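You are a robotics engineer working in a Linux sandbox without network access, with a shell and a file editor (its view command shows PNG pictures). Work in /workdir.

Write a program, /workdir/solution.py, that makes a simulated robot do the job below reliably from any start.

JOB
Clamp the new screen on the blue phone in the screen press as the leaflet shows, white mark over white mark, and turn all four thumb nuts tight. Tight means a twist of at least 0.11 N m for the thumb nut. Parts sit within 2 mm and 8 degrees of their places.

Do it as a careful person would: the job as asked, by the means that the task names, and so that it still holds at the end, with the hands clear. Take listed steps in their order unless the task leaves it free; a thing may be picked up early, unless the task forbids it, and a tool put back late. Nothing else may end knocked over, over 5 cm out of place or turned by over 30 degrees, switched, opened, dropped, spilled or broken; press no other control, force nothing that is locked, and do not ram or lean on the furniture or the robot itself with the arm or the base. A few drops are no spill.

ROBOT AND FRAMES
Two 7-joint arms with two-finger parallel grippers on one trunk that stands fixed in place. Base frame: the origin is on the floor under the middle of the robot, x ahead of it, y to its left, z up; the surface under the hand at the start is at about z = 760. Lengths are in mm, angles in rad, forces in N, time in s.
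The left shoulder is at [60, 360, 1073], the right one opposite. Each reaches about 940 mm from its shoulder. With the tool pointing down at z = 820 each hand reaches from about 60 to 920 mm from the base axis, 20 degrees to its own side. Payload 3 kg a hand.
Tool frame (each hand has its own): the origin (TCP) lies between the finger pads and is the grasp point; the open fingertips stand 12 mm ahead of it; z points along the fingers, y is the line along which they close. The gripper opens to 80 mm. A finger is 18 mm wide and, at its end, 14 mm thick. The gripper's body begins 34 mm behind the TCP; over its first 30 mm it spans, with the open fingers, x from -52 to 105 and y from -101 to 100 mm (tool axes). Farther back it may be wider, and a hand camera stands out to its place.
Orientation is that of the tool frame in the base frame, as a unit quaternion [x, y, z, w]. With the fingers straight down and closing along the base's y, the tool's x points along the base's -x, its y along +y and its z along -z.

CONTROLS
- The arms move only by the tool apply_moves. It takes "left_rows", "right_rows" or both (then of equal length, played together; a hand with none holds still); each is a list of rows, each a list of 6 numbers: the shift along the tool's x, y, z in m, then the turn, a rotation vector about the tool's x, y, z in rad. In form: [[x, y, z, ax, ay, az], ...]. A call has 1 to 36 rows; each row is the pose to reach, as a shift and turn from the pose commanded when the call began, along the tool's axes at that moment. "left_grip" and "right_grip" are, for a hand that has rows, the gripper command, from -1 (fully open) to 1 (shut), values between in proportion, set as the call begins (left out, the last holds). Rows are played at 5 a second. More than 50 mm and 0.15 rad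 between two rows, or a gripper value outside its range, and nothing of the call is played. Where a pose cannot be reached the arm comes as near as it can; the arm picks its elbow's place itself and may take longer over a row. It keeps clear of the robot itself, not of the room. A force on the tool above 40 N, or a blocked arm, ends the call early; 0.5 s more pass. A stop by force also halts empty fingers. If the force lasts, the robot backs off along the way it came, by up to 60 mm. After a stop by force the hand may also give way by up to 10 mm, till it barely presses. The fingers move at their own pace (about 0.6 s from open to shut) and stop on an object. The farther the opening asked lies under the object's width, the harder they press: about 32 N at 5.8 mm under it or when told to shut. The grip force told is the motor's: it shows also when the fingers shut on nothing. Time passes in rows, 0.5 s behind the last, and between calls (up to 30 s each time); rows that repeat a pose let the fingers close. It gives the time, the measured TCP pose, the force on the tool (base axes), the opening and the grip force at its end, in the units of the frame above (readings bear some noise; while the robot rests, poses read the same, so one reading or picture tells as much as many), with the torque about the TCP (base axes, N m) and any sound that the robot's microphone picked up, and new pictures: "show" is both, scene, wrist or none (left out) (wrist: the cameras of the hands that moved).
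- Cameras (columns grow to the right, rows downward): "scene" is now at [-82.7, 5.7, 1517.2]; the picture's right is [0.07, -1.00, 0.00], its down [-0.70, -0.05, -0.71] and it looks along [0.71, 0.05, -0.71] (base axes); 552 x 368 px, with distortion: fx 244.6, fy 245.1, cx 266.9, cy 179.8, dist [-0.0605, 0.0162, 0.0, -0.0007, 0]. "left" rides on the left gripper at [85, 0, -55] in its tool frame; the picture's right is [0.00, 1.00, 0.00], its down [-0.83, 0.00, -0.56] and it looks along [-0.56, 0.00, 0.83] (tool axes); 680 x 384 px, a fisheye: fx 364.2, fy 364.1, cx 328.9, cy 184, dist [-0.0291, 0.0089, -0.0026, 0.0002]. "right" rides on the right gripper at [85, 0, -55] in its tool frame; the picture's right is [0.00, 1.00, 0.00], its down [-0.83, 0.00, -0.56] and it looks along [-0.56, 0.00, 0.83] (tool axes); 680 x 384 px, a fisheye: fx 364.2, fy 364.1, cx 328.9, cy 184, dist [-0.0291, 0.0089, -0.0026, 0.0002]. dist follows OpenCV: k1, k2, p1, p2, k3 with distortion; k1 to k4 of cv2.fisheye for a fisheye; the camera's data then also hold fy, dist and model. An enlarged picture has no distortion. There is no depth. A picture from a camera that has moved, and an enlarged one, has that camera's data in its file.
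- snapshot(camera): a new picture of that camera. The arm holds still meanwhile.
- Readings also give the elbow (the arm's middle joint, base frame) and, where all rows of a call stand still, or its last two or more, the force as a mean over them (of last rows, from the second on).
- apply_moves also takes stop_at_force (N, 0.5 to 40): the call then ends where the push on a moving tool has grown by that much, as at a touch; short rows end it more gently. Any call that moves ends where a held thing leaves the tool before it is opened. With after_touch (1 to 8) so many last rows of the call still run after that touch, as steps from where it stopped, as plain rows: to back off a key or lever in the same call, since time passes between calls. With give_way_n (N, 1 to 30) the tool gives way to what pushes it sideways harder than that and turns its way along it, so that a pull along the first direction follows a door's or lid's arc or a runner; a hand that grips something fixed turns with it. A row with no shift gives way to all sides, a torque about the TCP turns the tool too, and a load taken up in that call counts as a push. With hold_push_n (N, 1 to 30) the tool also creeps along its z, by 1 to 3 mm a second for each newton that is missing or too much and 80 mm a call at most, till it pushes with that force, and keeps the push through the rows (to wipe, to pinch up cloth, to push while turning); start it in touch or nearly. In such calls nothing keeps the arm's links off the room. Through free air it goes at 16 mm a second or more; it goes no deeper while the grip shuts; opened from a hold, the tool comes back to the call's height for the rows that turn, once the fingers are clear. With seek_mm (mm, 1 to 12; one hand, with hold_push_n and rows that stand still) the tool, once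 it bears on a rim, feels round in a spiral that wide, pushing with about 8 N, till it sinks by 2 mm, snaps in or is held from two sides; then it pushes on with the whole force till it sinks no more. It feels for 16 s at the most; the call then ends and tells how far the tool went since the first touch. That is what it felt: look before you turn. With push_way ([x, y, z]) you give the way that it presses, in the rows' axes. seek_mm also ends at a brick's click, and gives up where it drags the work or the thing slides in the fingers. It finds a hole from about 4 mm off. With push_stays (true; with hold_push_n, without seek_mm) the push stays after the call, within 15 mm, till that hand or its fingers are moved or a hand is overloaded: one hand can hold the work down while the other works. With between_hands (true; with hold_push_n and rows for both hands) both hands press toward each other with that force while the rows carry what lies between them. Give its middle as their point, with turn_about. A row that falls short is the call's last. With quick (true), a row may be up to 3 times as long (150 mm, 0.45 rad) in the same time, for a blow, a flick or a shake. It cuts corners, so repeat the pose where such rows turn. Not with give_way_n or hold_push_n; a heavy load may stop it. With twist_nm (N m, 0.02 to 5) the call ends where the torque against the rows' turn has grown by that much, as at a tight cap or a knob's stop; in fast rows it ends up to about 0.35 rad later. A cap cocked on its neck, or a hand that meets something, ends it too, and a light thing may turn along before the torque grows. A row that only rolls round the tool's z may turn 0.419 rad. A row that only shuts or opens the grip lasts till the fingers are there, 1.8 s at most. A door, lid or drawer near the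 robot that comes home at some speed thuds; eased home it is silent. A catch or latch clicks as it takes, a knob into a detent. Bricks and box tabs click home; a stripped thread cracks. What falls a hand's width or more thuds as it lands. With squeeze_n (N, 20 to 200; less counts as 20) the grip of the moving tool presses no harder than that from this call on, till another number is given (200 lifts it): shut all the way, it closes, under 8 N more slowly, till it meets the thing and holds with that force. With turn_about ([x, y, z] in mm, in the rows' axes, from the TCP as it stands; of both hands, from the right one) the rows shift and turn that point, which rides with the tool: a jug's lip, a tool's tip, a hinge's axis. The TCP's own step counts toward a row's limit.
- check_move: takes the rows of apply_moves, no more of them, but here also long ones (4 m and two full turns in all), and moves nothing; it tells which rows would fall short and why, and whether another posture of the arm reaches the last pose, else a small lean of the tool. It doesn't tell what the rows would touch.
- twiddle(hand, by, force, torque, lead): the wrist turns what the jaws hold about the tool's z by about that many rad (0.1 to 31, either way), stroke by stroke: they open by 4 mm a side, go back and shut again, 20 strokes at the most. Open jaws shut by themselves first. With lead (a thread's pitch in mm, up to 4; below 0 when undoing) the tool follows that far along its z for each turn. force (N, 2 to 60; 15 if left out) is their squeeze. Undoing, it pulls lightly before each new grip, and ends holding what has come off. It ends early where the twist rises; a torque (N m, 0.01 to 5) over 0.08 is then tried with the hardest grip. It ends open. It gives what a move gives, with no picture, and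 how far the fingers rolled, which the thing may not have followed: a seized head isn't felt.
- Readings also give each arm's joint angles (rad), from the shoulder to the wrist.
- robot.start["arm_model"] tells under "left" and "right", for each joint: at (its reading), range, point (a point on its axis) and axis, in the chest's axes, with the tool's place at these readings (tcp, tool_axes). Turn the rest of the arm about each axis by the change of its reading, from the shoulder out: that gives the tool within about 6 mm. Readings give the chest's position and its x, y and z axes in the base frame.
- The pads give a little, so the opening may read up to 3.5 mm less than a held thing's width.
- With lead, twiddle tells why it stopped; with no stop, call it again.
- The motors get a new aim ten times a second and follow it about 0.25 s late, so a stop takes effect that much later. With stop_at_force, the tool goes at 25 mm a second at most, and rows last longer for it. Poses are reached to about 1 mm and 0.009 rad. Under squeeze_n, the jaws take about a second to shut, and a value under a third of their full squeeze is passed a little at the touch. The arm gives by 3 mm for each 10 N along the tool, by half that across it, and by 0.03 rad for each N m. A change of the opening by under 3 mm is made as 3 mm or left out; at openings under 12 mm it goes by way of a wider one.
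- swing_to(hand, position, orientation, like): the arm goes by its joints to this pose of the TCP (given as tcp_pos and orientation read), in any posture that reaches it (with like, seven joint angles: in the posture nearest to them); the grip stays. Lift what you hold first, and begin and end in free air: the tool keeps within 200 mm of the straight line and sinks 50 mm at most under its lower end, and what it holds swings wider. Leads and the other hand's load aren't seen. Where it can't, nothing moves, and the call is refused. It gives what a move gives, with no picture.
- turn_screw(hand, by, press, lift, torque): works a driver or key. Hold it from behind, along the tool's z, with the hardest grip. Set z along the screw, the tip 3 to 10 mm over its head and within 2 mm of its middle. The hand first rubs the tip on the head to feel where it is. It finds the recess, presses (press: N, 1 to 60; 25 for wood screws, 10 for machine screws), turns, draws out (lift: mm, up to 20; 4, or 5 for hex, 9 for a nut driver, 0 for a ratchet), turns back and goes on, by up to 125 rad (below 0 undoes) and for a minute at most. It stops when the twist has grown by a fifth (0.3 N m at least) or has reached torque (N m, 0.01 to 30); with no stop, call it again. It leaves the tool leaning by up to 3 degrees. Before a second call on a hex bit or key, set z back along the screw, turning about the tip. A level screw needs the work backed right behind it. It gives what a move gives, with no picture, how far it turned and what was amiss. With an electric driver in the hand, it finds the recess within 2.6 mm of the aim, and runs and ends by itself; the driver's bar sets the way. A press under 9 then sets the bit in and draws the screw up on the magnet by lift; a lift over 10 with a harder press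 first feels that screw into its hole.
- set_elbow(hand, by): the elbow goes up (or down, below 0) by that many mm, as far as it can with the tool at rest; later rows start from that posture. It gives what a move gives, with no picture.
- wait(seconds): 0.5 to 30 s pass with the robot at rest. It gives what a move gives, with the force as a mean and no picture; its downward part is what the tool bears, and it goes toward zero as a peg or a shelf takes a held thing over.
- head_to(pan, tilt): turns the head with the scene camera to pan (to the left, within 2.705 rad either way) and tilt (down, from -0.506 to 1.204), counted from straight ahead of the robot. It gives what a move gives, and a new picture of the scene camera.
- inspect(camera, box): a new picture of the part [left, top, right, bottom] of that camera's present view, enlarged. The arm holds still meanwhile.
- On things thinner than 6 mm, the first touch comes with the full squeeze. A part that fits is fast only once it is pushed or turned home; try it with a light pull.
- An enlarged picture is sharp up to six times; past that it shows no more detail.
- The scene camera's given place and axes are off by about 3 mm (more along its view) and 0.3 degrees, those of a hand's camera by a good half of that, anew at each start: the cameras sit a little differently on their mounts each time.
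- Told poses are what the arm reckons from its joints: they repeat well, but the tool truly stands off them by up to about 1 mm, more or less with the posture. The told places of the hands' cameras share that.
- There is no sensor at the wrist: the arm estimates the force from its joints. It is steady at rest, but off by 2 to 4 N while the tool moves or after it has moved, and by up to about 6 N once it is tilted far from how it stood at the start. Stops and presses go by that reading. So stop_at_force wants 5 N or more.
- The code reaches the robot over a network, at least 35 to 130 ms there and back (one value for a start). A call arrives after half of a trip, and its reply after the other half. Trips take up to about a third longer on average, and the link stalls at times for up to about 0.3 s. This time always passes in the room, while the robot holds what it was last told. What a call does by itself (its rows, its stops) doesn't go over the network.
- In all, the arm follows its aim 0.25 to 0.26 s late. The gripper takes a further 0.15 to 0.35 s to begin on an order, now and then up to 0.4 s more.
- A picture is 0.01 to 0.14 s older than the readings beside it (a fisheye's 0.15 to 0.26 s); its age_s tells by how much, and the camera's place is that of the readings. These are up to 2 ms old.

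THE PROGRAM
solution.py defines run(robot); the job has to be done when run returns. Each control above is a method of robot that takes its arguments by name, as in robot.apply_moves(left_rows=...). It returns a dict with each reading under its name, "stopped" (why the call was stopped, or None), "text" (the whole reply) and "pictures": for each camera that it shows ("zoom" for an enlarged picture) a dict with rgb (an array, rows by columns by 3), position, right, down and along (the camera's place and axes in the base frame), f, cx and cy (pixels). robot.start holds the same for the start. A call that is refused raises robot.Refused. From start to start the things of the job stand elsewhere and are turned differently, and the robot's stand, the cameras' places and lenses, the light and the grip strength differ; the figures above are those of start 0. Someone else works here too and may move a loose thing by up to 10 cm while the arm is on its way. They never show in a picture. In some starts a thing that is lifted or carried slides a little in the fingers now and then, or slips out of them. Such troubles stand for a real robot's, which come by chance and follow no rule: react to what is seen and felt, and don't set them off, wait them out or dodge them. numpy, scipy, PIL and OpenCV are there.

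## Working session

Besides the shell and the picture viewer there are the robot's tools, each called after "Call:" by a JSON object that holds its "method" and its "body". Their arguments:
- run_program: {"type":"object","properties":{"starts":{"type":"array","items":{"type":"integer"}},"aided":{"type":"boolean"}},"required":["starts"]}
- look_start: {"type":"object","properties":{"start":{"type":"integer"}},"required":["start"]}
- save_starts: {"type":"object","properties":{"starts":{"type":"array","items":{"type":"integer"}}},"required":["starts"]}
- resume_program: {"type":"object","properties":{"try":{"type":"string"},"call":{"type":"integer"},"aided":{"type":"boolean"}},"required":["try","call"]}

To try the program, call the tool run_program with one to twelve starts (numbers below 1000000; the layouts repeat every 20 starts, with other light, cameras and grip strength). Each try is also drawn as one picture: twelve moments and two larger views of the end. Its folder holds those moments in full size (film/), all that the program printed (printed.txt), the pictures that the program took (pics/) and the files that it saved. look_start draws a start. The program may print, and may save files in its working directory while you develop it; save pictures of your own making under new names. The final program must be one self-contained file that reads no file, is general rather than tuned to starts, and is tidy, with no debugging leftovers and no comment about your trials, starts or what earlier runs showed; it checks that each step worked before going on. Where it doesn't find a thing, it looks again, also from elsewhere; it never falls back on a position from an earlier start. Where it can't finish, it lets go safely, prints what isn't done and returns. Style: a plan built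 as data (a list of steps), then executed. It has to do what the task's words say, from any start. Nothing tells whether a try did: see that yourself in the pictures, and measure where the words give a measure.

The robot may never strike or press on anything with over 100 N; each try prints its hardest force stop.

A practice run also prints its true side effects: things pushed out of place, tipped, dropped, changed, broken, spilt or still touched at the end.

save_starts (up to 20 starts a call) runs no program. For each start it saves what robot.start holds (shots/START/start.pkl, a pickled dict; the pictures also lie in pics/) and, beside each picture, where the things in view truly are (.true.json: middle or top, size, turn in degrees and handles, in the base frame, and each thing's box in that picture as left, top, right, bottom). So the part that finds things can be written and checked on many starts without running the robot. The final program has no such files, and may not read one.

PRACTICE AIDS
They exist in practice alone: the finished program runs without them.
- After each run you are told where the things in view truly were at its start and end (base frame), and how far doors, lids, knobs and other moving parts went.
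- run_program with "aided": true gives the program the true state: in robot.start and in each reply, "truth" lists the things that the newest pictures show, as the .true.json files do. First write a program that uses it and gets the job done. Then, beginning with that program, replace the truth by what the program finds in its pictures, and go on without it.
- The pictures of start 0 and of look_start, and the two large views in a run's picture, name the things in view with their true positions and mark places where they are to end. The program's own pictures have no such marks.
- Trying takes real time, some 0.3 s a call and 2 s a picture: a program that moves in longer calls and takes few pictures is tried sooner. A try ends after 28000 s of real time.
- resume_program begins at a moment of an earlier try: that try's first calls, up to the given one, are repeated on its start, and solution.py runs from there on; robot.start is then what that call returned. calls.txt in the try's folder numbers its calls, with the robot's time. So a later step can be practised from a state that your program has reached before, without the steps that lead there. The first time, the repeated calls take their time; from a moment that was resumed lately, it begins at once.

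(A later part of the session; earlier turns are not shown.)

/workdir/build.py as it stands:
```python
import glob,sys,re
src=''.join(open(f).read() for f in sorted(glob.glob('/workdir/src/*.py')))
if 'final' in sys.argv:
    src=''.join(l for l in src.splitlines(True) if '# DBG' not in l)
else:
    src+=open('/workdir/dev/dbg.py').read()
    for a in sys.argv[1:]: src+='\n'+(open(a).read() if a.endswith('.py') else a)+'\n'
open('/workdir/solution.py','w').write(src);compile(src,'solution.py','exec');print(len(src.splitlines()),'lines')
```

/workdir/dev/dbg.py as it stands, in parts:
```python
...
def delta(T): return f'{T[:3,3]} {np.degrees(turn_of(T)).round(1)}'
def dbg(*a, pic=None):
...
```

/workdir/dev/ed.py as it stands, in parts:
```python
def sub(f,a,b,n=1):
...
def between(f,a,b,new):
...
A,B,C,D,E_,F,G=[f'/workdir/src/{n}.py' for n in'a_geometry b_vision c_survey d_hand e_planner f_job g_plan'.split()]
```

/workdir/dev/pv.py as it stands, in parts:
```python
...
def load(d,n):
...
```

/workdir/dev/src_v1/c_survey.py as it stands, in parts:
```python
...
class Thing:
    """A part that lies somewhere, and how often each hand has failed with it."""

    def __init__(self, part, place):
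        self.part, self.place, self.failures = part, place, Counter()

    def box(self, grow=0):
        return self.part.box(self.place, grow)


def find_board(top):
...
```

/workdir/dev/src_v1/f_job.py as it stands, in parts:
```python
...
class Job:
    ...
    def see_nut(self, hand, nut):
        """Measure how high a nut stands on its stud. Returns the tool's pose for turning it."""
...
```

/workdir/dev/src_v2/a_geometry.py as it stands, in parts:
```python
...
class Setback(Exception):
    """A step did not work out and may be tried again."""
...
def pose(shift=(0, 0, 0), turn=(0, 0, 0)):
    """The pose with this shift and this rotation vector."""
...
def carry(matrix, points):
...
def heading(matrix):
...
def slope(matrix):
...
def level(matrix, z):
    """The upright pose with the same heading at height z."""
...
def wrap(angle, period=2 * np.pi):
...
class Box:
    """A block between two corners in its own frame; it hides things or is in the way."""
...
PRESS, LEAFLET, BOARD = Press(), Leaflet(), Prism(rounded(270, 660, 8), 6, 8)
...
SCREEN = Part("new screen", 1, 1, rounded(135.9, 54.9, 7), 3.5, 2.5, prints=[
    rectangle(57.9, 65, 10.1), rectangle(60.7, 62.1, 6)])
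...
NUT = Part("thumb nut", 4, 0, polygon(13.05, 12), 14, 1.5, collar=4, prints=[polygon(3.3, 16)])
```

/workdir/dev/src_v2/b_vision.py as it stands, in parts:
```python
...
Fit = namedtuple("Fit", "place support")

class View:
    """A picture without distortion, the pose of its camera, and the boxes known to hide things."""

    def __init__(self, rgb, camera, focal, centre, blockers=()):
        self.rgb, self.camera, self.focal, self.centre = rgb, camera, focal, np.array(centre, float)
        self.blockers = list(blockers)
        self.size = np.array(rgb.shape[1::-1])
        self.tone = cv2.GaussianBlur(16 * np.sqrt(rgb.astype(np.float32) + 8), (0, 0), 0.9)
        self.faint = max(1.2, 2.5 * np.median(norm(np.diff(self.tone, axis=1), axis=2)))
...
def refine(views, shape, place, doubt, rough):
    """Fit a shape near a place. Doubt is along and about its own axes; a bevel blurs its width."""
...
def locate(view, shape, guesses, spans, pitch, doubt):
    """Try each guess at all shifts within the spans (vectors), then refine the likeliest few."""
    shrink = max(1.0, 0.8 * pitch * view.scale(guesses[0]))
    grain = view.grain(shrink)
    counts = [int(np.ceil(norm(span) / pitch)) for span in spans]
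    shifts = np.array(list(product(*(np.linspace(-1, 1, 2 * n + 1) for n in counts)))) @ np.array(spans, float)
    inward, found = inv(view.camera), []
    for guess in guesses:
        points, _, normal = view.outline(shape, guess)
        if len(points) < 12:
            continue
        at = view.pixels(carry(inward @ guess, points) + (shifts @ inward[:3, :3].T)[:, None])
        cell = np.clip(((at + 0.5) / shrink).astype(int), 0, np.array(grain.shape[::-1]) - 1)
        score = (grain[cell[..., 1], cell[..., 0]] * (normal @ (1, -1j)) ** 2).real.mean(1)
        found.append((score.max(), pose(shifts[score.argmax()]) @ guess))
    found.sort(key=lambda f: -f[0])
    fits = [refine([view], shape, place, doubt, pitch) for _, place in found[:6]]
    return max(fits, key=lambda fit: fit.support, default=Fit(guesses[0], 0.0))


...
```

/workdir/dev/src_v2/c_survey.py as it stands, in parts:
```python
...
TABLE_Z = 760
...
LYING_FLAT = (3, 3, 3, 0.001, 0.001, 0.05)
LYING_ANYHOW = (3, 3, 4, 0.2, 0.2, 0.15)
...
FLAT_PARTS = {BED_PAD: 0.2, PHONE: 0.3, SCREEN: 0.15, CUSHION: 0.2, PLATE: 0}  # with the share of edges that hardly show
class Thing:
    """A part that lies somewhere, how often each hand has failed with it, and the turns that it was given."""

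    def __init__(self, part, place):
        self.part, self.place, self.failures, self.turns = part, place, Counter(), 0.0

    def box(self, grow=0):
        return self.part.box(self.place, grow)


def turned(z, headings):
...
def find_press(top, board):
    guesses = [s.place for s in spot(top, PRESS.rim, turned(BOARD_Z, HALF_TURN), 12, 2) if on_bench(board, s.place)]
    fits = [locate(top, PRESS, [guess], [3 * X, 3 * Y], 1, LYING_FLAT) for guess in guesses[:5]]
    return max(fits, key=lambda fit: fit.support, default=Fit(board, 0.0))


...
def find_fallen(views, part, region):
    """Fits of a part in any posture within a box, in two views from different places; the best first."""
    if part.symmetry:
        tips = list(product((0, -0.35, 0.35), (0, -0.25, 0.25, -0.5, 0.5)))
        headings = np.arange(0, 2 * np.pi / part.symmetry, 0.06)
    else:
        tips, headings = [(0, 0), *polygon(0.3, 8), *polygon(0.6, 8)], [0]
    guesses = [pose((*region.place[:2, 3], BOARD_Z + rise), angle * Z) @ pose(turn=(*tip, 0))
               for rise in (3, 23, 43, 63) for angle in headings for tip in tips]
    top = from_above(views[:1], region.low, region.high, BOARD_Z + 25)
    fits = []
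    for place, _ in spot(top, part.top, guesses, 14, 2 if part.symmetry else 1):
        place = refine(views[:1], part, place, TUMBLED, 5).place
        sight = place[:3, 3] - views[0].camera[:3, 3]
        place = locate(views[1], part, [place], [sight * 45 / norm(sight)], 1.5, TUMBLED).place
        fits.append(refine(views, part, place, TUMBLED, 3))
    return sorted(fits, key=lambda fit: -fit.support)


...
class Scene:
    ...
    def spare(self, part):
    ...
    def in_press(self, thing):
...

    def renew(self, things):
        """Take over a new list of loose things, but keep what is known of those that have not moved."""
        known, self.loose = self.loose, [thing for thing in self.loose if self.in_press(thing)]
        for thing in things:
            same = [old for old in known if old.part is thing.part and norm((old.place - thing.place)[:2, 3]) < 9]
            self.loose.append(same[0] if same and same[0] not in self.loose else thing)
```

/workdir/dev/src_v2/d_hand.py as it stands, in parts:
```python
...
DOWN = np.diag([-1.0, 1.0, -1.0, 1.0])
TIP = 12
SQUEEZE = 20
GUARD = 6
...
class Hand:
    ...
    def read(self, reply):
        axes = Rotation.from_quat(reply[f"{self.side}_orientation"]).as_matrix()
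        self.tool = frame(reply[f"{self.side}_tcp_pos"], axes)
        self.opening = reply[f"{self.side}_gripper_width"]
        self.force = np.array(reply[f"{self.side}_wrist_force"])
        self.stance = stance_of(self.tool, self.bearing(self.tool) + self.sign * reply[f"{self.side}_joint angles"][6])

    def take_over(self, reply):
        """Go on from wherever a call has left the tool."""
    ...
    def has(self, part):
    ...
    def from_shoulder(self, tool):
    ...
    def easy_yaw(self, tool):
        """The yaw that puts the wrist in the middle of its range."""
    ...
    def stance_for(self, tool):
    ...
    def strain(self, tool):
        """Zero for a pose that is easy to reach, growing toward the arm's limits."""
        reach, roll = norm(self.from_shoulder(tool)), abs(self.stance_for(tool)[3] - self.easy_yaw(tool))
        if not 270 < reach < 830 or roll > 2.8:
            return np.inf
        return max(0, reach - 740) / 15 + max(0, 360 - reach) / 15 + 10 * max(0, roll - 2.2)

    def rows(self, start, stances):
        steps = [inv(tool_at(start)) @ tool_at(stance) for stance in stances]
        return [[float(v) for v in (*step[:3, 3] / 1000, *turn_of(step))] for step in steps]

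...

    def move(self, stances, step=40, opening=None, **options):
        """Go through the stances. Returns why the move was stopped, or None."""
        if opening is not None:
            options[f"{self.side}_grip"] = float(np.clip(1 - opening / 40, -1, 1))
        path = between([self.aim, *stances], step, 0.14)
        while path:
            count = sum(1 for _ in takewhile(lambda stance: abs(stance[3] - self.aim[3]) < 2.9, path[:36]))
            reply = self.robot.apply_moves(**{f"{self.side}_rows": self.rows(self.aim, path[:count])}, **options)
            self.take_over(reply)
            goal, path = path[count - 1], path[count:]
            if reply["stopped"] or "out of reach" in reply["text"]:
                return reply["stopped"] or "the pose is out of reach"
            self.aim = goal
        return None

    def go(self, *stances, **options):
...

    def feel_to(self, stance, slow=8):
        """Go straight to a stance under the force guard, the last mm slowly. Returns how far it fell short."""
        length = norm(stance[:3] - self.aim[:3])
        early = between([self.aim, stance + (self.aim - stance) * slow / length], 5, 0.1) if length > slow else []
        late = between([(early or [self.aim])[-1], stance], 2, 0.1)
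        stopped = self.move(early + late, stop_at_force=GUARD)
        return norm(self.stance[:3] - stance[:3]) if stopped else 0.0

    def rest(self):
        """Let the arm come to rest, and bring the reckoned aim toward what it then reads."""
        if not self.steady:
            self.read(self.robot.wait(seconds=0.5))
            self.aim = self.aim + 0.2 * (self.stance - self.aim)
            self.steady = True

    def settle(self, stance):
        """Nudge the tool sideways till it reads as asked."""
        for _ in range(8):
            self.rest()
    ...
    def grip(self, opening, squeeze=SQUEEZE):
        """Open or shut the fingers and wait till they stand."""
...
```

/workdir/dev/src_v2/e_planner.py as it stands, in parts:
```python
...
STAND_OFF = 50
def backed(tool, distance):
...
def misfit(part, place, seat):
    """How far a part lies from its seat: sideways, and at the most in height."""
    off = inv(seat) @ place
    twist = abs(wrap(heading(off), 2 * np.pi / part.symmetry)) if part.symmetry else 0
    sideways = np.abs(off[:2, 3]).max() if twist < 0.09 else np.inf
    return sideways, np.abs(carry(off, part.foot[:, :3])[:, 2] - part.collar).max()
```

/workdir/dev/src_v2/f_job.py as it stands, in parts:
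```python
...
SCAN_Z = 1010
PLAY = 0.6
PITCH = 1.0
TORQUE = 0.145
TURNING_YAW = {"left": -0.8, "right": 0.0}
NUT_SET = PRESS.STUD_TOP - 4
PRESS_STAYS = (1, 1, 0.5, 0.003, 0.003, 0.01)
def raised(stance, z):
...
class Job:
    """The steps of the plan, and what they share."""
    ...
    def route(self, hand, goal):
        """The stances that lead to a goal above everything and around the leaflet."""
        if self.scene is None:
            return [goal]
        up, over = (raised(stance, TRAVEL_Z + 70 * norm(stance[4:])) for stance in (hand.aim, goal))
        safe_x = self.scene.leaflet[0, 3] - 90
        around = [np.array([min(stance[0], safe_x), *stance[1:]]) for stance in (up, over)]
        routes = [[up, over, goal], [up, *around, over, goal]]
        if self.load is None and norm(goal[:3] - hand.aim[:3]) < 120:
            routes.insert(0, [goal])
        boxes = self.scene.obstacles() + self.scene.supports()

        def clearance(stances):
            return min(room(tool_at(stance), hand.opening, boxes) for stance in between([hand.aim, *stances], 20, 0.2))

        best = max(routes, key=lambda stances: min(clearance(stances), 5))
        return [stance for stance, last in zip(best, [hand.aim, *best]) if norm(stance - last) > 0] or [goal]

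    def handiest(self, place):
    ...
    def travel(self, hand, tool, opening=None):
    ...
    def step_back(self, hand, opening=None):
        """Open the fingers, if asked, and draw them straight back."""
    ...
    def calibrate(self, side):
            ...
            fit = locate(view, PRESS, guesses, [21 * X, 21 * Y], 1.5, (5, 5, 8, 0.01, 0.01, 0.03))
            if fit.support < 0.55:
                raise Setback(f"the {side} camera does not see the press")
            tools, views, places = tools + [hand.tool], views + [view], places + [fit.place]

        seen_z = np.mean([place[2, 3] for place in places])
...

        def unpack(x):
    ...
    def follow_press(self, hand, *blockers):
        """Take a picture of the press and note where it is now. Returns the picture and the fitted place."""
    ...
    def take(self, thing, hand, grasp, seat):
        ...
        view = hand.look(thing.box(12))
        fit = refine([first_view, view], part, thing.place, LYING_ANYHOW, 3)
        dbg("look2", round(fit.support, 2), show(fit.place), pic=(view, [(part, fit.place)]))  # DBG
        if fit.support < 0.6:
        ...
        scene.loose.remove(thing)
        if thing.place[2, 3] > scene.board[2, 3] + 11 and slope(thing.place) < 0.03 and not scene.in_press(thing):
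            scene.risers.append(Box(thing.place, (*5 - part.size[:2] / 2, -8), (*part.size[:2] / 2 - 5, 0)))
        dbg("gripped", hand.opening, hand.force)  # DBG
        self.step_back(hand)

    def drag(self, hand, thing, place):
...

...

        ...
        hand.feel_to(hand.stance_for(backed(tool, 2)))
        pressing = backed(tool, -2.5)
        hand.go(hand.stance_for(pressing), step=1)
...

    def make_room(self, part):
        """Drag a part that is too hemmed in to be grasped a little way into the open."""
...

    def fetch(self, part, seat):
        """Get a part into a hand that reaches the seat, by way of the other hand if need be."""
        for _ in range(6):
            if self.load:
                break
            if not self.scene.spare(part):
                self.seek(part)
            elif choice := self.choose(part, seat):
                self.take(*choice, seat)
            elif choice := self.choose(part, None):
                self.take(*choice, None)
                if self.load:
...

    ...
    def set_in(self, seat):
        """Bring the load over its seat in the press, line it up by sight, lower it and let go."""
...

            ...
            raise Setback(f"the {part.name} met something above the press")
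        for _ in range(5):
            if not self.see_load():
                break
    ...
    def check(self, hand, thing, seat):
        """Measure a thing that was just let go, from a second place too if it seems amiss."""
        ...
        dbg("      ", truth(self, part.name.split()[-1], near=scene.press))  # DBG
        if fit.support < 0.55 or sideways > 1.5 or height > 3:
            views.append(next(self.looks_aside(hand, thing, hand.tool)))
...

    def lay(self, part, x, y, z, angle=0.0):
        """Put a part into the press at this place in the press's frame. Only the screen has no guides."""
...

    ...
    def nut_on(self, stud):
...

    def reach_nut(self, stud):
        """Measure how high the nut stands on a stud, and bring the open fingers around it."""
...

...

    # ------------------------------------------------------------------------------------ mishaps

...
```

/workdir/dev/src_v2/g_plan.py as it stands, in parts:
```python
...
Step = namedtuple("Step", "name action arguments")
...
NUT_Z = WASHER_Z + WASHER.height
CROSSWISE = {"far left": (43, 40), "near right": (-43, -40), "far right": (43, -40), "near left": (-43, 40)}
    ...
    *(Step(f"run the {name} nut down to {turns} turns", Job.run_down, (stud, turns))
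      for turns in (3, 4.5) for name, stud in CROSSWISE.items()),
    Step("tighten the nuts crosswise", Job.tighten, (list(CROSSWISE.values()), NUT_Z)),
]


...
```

```bash
cd /workdir && cat dev/ed.py && cat > /tmp/e1.py <<'EOF'
exec(open('dev/ed.py').read())
# ---- hand
sub(D, '''        self.force = np.array(reply[f"{self.side}_wrist_force"])
''', '''        self.force = np.array(reply[f"{self.side}_wrist_force"])  # DBG
        self.torque = reply[f"{self.side}_moment"][2]
''')
between(D, '''        reach, roll = norm(self.from_shoulder''', '''    def rows(''', '''        reach, roll = norm(self.from_shoulder(tool)), abs(self.stance_for(tool)[3] - self.easy_yaw(tool))
        across = -self.sign * tool[1, 3]
        if not 270 < reach < 830 or roll > 2.8 or across > 270:
            return np.inf
        return (max(0, reach - 740) + max(0, 360 - reach) + max(0, across - 160)) / 15 + 10 * max(0, roll - 2.2)

''')
sub(D, "def move(self, stances, step=40, opening=None, **options):", "def move(self, stances, step=40, turn=0.14, opening=None, **options):")
sub(D, "path = between([self.aim, *stances], step, 0.14)", "path = between([self.aim, *stances], step, turn)")
between(D, '''    def feel_to(''', '''    def rest(''', '''    def feel_to(self, stance, slow=8):
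        """Go straight to a stance under the force guard, the last mm slowly. Returns how far it fell short.

        The guard may trip in free air, so a stop counts as a touch only if the tool gets no farther.
        """
        short = np.inf
        for _ in range(4):
            length = norm(stance[:3] - self.aim[:3])
            near = stance + (self.aim - stance) * slow / max(length, slow)
            early = between([self.aim, near], 5, 0.1) if length > slow else []
            if not self.move(early + between([near, stance], 2, 0.1), stop_at_force=GUARD):
                return 0.0
            short, before = norm(self.stance[:3] - stance[:3]), short
            if short < 1.5 or short > before - 1.5:
                break
        return short

''')
# ---- survey
sub(C, '''    """A part that lies somewhere, how often each hand has failed with it, and the turns that it was given."""

    def __init__(self, part, place):
        self.part, self.place, self.failures, self.turns = part, place, Counter(), 0.0
''', '''    """A part that lies somewhere, and how often each hand has failed with it.

    Of a nut, also the turns that it was given, and the yaw at which the fingers last lay flat on it.
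    """

    def __init__(self, part, place):
        self.part, self.place, self.failures = part, place, Counter()
        self.turns = self.flats = 0.0
''')
sub(C, '''    return sorted(fits, key=lambda fit: -fit.support)
''', '''    lying = [fit for fit in fits if slope(fit.place) < 0.7 and fit.place[2, 3] > TABLE_Z - 5]
    return sorted(lying, key=lambda fit: -fit.support)
''')
# ---- planner
sub(E_, "sideways = np.abs(off[:2, 3]).max() if", "sideways = norm(off[:2, 3]) if")
# ---- job
sub(F, '''TORQUE = 0.145
''', '''TORQUE, TIGHT = 0.25, 0.18
FACET, FLAT = np.pi / 6, np.pi / 4
''')
sub(F, "        if fit.support < 0.55:\n            guesses = [self.scene.press @ pose(turn=angle * Z) for angle in np.linspace(-0.15, 0.15, 15)]\n            fit = locate(view, PRESS, guesses, [20 * X, 20 * Y], 1.3, PRESS_STAYS)\n",
 "        if fit.support < 0.7:\n            guesses = [self.scene.press @ pose(turn=angle * Z) for angle in np.linspace(-0.15, 0.15, 15)]\n            fit = best(fit, locate(view, PRESS, guesses, [20 * X, 20 * Y], 1.3, PRESS_STAYS))\n")
sub(B, '''class View:''', '''def best(*fits):
    return max(fits, key=lambda fit: fit.support)


class View:''')
sub(B, '''    fits = [refine([view], shape, place, doubt, pitch) for _, place in found[:6]]
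    return max(fits, key=lambda fit: fit.support, default=Fit(guesses[0], 0.0))
''', '''    return best(Fit(guesses[0], 0.0), *(refine([view], shape, place, doubt, pitch) for _, place in found[:6]))
''')
sub(C, '''    fits = [locate(top, PRESS, [guess], [3 * X, 3 * Y], 1, LYING_FLAT) for guess in guesses[:5]]
    return max(fits, key=lambda fit: fit.support, default=Fit(board, 0.0))
''', '''    return best(Fit(board, 0.0), *(locate(top, PRESS, [guess], [3 * X, 3 * Y], 1, LYING_FLAT) for guess in guesses[:5]))
''')
sub(F, '''        best = max(routes, key=lambda stances: min(clearance(stances), 5))
        return [stance for stance, last in zip(best, [hand.aim, *best]) if norm(stance - last) > 0] or [goal]
''', '''        way = max(routes, key=lambda stances: min(clearance(stances), 5))
        return [stance for stance, last in zip(way, [hand.aim, *way]) if norm(stance - last) > 0] or [goal]
''')
sub(F, '''        fit = refine([first_view, view], part, thing.place, LYING_ANYHOW, 3)
''', '''        guesses = [thing.place] + [level(thing.place, thing.place[2, 3] + rise) for rise in (-4, 0, 4)]
        fit = best(*(refine([first_view, view], part, guess, LYING_ANYHOW, 3) for guess in guesses))
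''')
sub(F, '''        if thing.place[2, 3] > scene.board[2, 3] + 11 and slope(thing.place) < 0.03 and not scene.in_press(thing):
            scene.risers.append(Box(thing.place, (*5 - part.size[:2] / 2, -8), (*part.size[:2] / 2 - 5, 0)))
''', '''        scene.note_risers(thing)
''')
sub(C, '''    def renew(self, things):''', '''    def note_risers(self, thing):
        """A flat part that lay level above the board leaves the two ribs behind that it lay on."""
        above = thing.place[2, 3] - carry(self.board, BOARD.height * Z)[2]
        if thing.part in FLAT_PARTS and 5 < above < 9 and slope(thing.place) < 0.03 and not self.in_press(thing):
            self.risers += [Box(thing.place @ pose(x * X), (-4, -23, -8), (4, 23, 0)) for x in (-35, 35)]

    def renew(self, things):''')
between(F, '''        pressing = backed(tool, -2.5)''', '''    def make_room(''', '''        hand.move([hand.stance_for(backed(tool, -2.5))], step=1, stop_at_force=2 * GUARD)
        start = hand.aim
        hand.move([start + (*(place - thing.place)[:2, 3], 0, 0, 0, 0)], step=2, stop_at_force=2 * GUARD)
        dbg("dragged", (place - thing.place)[:2, 3], (hand.aim - start)[:2], hand.force)  # DBG
        thing.place = pose((*0.7 * (hand.aim - start)[:2], 0)) @ thing.place
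        self.step_back(hand)

''')
sub(F, "if fit.support < 0.55 or sideways > 1.5 or height > 3:", "if fit.support < 0.55 or sideways > CENTRED or height > 3:")
sub(F, "PLAY = 0.6\n", "PLAY, CENTRED = 0.6, 1.3\n")
sub(F, '''    def lay(self, part, x, y, z, angle=0.0):''', '''    def centre(self, thing, seat):
        """Grip the screen where it lies, just above the rim of the phone, and slide it to its seat."""
        part, place = thing.part, self.scene.press @ seat
        hand = self.handiest(place)
        thing.failures[hand] += 1
        hold = min((backed(pose(0.8 * Z, angle * Z) @ DOWN, TIP) for angle in (0, np.pi)),
                   key=lambda hold: hand.strain(place @ hold) + abs(hand.stance_for(place @ hold)[3] - hand.aim[3]))
        tool, goal = level(thing.place, place[2, 3]) @ hold, hand.stance_for(place @ hold)
        self.travel(hand, backed(tool, 25), opening=part.size[1] + 12)
        if hand.feel_to(hand.stance_for(tool)) < 1.5:
            hand.settle(hand.stance_for(tool))
            hand.grip(0)
            if hand.has(part) and not hand.feel_to(goal):
                hand.settle(goal)
        dbg("centre", hand.opening, (hand.stance - goal)[:4], hand.force)  # DBG
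        self.step_back(hand, part.size[1] + 8)
        self.check(hand, thing, seat)

    def lay(self, part, x, y, z, angle=0.0):''')
between(F, '''        for _ in range(5):
            place = scene.press @ seat''', '''            else:
                play =''', '''        for _ in range(6):
            place = scene.press @ seat
            thing = next((thing for thing in scene.spare(part) if max(misfit(part, thing.place, place)) < 3.5), None)
            if thing is None:
                self.fetch(part, place)
                self.check(self.load.hand, self.set_in(seat), seat)
            elif part is SCREEN and misfit(part, thing.place, place)[0] > CENTRED + 0.2 * thing.failures.total():
                self.centre(thing, seat)
''')
between(F, '''    def reach_nut(self, stud):''', '''    # ------------------------------------------------------------------------------------ mishaps''', '''    def see_nut(self, stud):
        """Measure how high the nut stands on a stud and how it is turned. Returns the hand that looks at it."""
        scene, nut = self.scene, self.nut_on(stud)
        hand = self.handiest(scene.press @ nut.place)
        above = carry(scene.press @ nut.place, (STAND_OFF + 20) * Z)
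        self.travel(hand, pose(above, TURNING_YAW[hand.side] * Z) @ DOWN, opening=NUT.size[1] + 9)
        view, press = self.follow_press(hand)
        guesses = [press @ pose((*stud, nut.place[2, 3]), k * FACET / 3 * Z) for k in range(3)]
        fit = locate(view, NUT, guesses, [6 * Z], 0.7, (0.4, 0.4, 2, 0.02, 0.02, 0.2))
        dbg("nut", stud, round(fit.support, 2), delta(inv(press) @ fit.place), round(nut.turns, 2), pic=(view, [(NUT, fit.place)]))  # DBG
        if fit.support < 0.55:
            raise Setback("a thumb nut is not to be seen on its stud")
        seen = inv(press) @ fit.place
        nut.place = pose((*stud, seen[2, 3]), heading(seen) * Z)
        return hand

    def reach_nut(self, hand, nut):
        """Bring the open fingers from above down around a nut, square to its flats."""
        yaw = TURNING_YAW[hand.side] + wrap(nut.flats - TURNING_YAW[hand.side], FLAT)
        goal = np.array([*carry(self.scene.press @ nut.place, (NUT.collar + 3 + TIP) * Z), yaw, 0, 0])
        hand.go(raised(goal, goal[2] + 20))
        if hand.feel_to(goal) > 1.5:
            self.step_back(hand)
            raise Setback("the fingers met something at a thumb nut")

    def run_down(self, stud, turns):
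        """Turn the nut on a stud till it has made so many turns in all, or till it resists."""
        nut, hand, stopped = self.nut_on(stud), self.see_nut(stud), None
        self.reach_nut(hand, nut)
        hand.grip(NUT.size[1] + 9, squeeze=200)
        while not stopped and (angle := 2 * np.pi * (turns - nut.turns)) > 0.5:
            reply = self.robot.twiddle(hand=hand.side, by=angle, force=15, torque=TORQUE, lead=PITCH)
            hand.take_over(reply)
            dbg("twiddle", round(angle, 1), reply["fingers rolled"], reply["strokes"], reply["stopped"], hand.stance, reply["clock"])  # DBG
            stopped = reply["stopped"]
            nut.turns += max(float(reply["fingers rolled"]), 0.1) / (2 * np.pi)
        nut.flats = hand.stance[3]
        self.step_back(hand)
        if stopped and "torque" not in stopped:
            raise Setback(f"a thumb nut could not be turned: {stopped}")

    def twist(self, hand, nut):
        """Give a nut one slow stroke, to a little past where it resists. Returns the torque that it bore."""
        self.reach_nut(hand, nut)
        hand.grip(0, squeeze=30)
        start = hand.stance  # DBG
        resisted = hand.move([hand.aim - 0.9 * YAW], turn=0.03, twist_nm=TORQUE)
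        if resisted:
            hand.move([hand.aim - 0.07 * YAW], turn=0.03)
        hand.rest()
        holding, nut.flats = hand.torque, hand.stance[3] + (0.1 if resisted else 0)
        width = hand.opening  # DBG
        hand.grip(NUT.size[1] + 9)
        borne = holding - hand.torque
        dbg("  twist", round(np.degrees(start[3] - hand.stance[3]), 1), bool(resisted), "held", round(borne, 2), "w", width, "yaw", round(np.degrees(hand.stance[3]), 1))  # DBG
        self.step_back(hand)
        return borne

    def stands_tight(self, stud, proved):
        """Whether a nut is still turned as when it proved tight. If it is not, twist it and try to prove it."""
        nut, hand = self.nut_on(stud), self.see_nut(stud)
        if stud in proved and abs(wrap(heading(nut.place) - proved[stud], FACET)) < 0.02:
            return True
        dbg("  crept", stud in proved and round(np.degrees(wrap(heading(nut.place) - proved[stud], FACET)), 1))  # DBG
        proved.pop(stud, None)
        for _ in range(4):
            before, torque = heading(nut.place), self.twist(hand, nut)
            hand = self.see_nut(stud)
            dbg("  advance", round(np.degrees(wrap(before - heading(nut.place), FACET)), 1))  # DBG
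            if torque > TIGHT and abs(wrap(heading(nut.place) - before, FACET)) < 0.035:
                proved[stud] = heading(nut.place)
                break
        return False

    def tighten(self, studs, washer_top):
        """Go round the nuts till each has borne the torque without turning, and has stayed so."""
        proved = {}
        if not any(all([self.stands_tight(stud, proved) for stud in studs]) for _ in range(12)):
            raise Setback("the thumb nuts do not get tight")
        if any(self.nut_on(stud).place[2, 3] > washer_top + 1 for stud in studs):
            raise Setback("a thumb nut has jammed above its washer")

''')
sub(D, "TIP = 12\n", "YAW = np.eye(6)[3]\nTIP = 12\n")
sub(G, "for turns in (3, 4.5) for", "for turns in (3, 4.5, 5.3, 7) for")
sub(G, '''    Step("tighten the nuts crosswise", Job.tighten, (list(CROSSWISE.values()), NUT_Z)),
''', '''    Step("tighten the nuts crosswise", Job.tighten, (list(CROSSWISE.values()), NUT_Z)),
    Step("try each nut once more", Job.tighten, (list(CROSSWISE.values()), NUT_Z)),
''')
EOF
python3 /tmp/e1.py && python3 build.py && grep -n "== 18" runs/026_start4*/log.txt runs/026_start3*/log.txt
```

```text
def sub(f,a,b,n=1):
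    s=open(f).read();assert s.count(a)>=1,(f,a);assert n==0 or s.count(a)==n,(f,a,s.count(a));open(f,'w').write(s.replace(a,b))
def between(f,a,b,new):
    s=open(f).read();i=s.index(a);j=s.index(b,i) if b else len(s);open(f,'w').write(s[:i]+new+s[j:])
A,B,C,D,E_,F,G=[f'/workdir/src/{n}.py' for n in'a_geometry b_vision c_survey d_hand e_planner f_job g_plan'.split()]
1632 lines
runs/026_start40/log.txt:198:== 18 run the far left nut down to 3 turns call 424 clock 573.0 
runs/026_start41/log.txt:211:== 18 run the far left nut down to 3 turns call 458 clock 569.0 
runs/026_start42/log.txt:178:== 18 run the far left nut down to 3 turns call 404 clock 519.6 
runs/026_start43/log.txt:198:== 18 run the far left nut down to 3 turns call 443 clock 593.4 
runs/026_start44/log.txt:175:== 18 run the far left nut down to 3 turns call 400 clock 530.9 
runs/026_start45/log.txt:195:== 18 run the far left nut down to 3 turns call 432 clock 540.0 
runs/026_start46/log.txt:184:== 18 run the far left nut down to 3 turns call 412 clock 532.4 
runs/026_start47/log.txt:198:== 18 run the far left nut down to 3 turns call 466 clock 604.0 
runs/026_start48/log.txt:277:== 18 run the far left nut down to 3 turns call 600 clock 838.3 
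runs/026_start49/log.txt:185:== 18 run the far left nut down to 3 turns call 427 clock 545.4 
runs/026_start32/log.txt:218:== 18 run the far left nut down to 3 turns call 462 clock 637.9 
runs/026_start39/log.txt:188:== 18 run the far left nut down to 3 turns call 433 clock 563.9 
```

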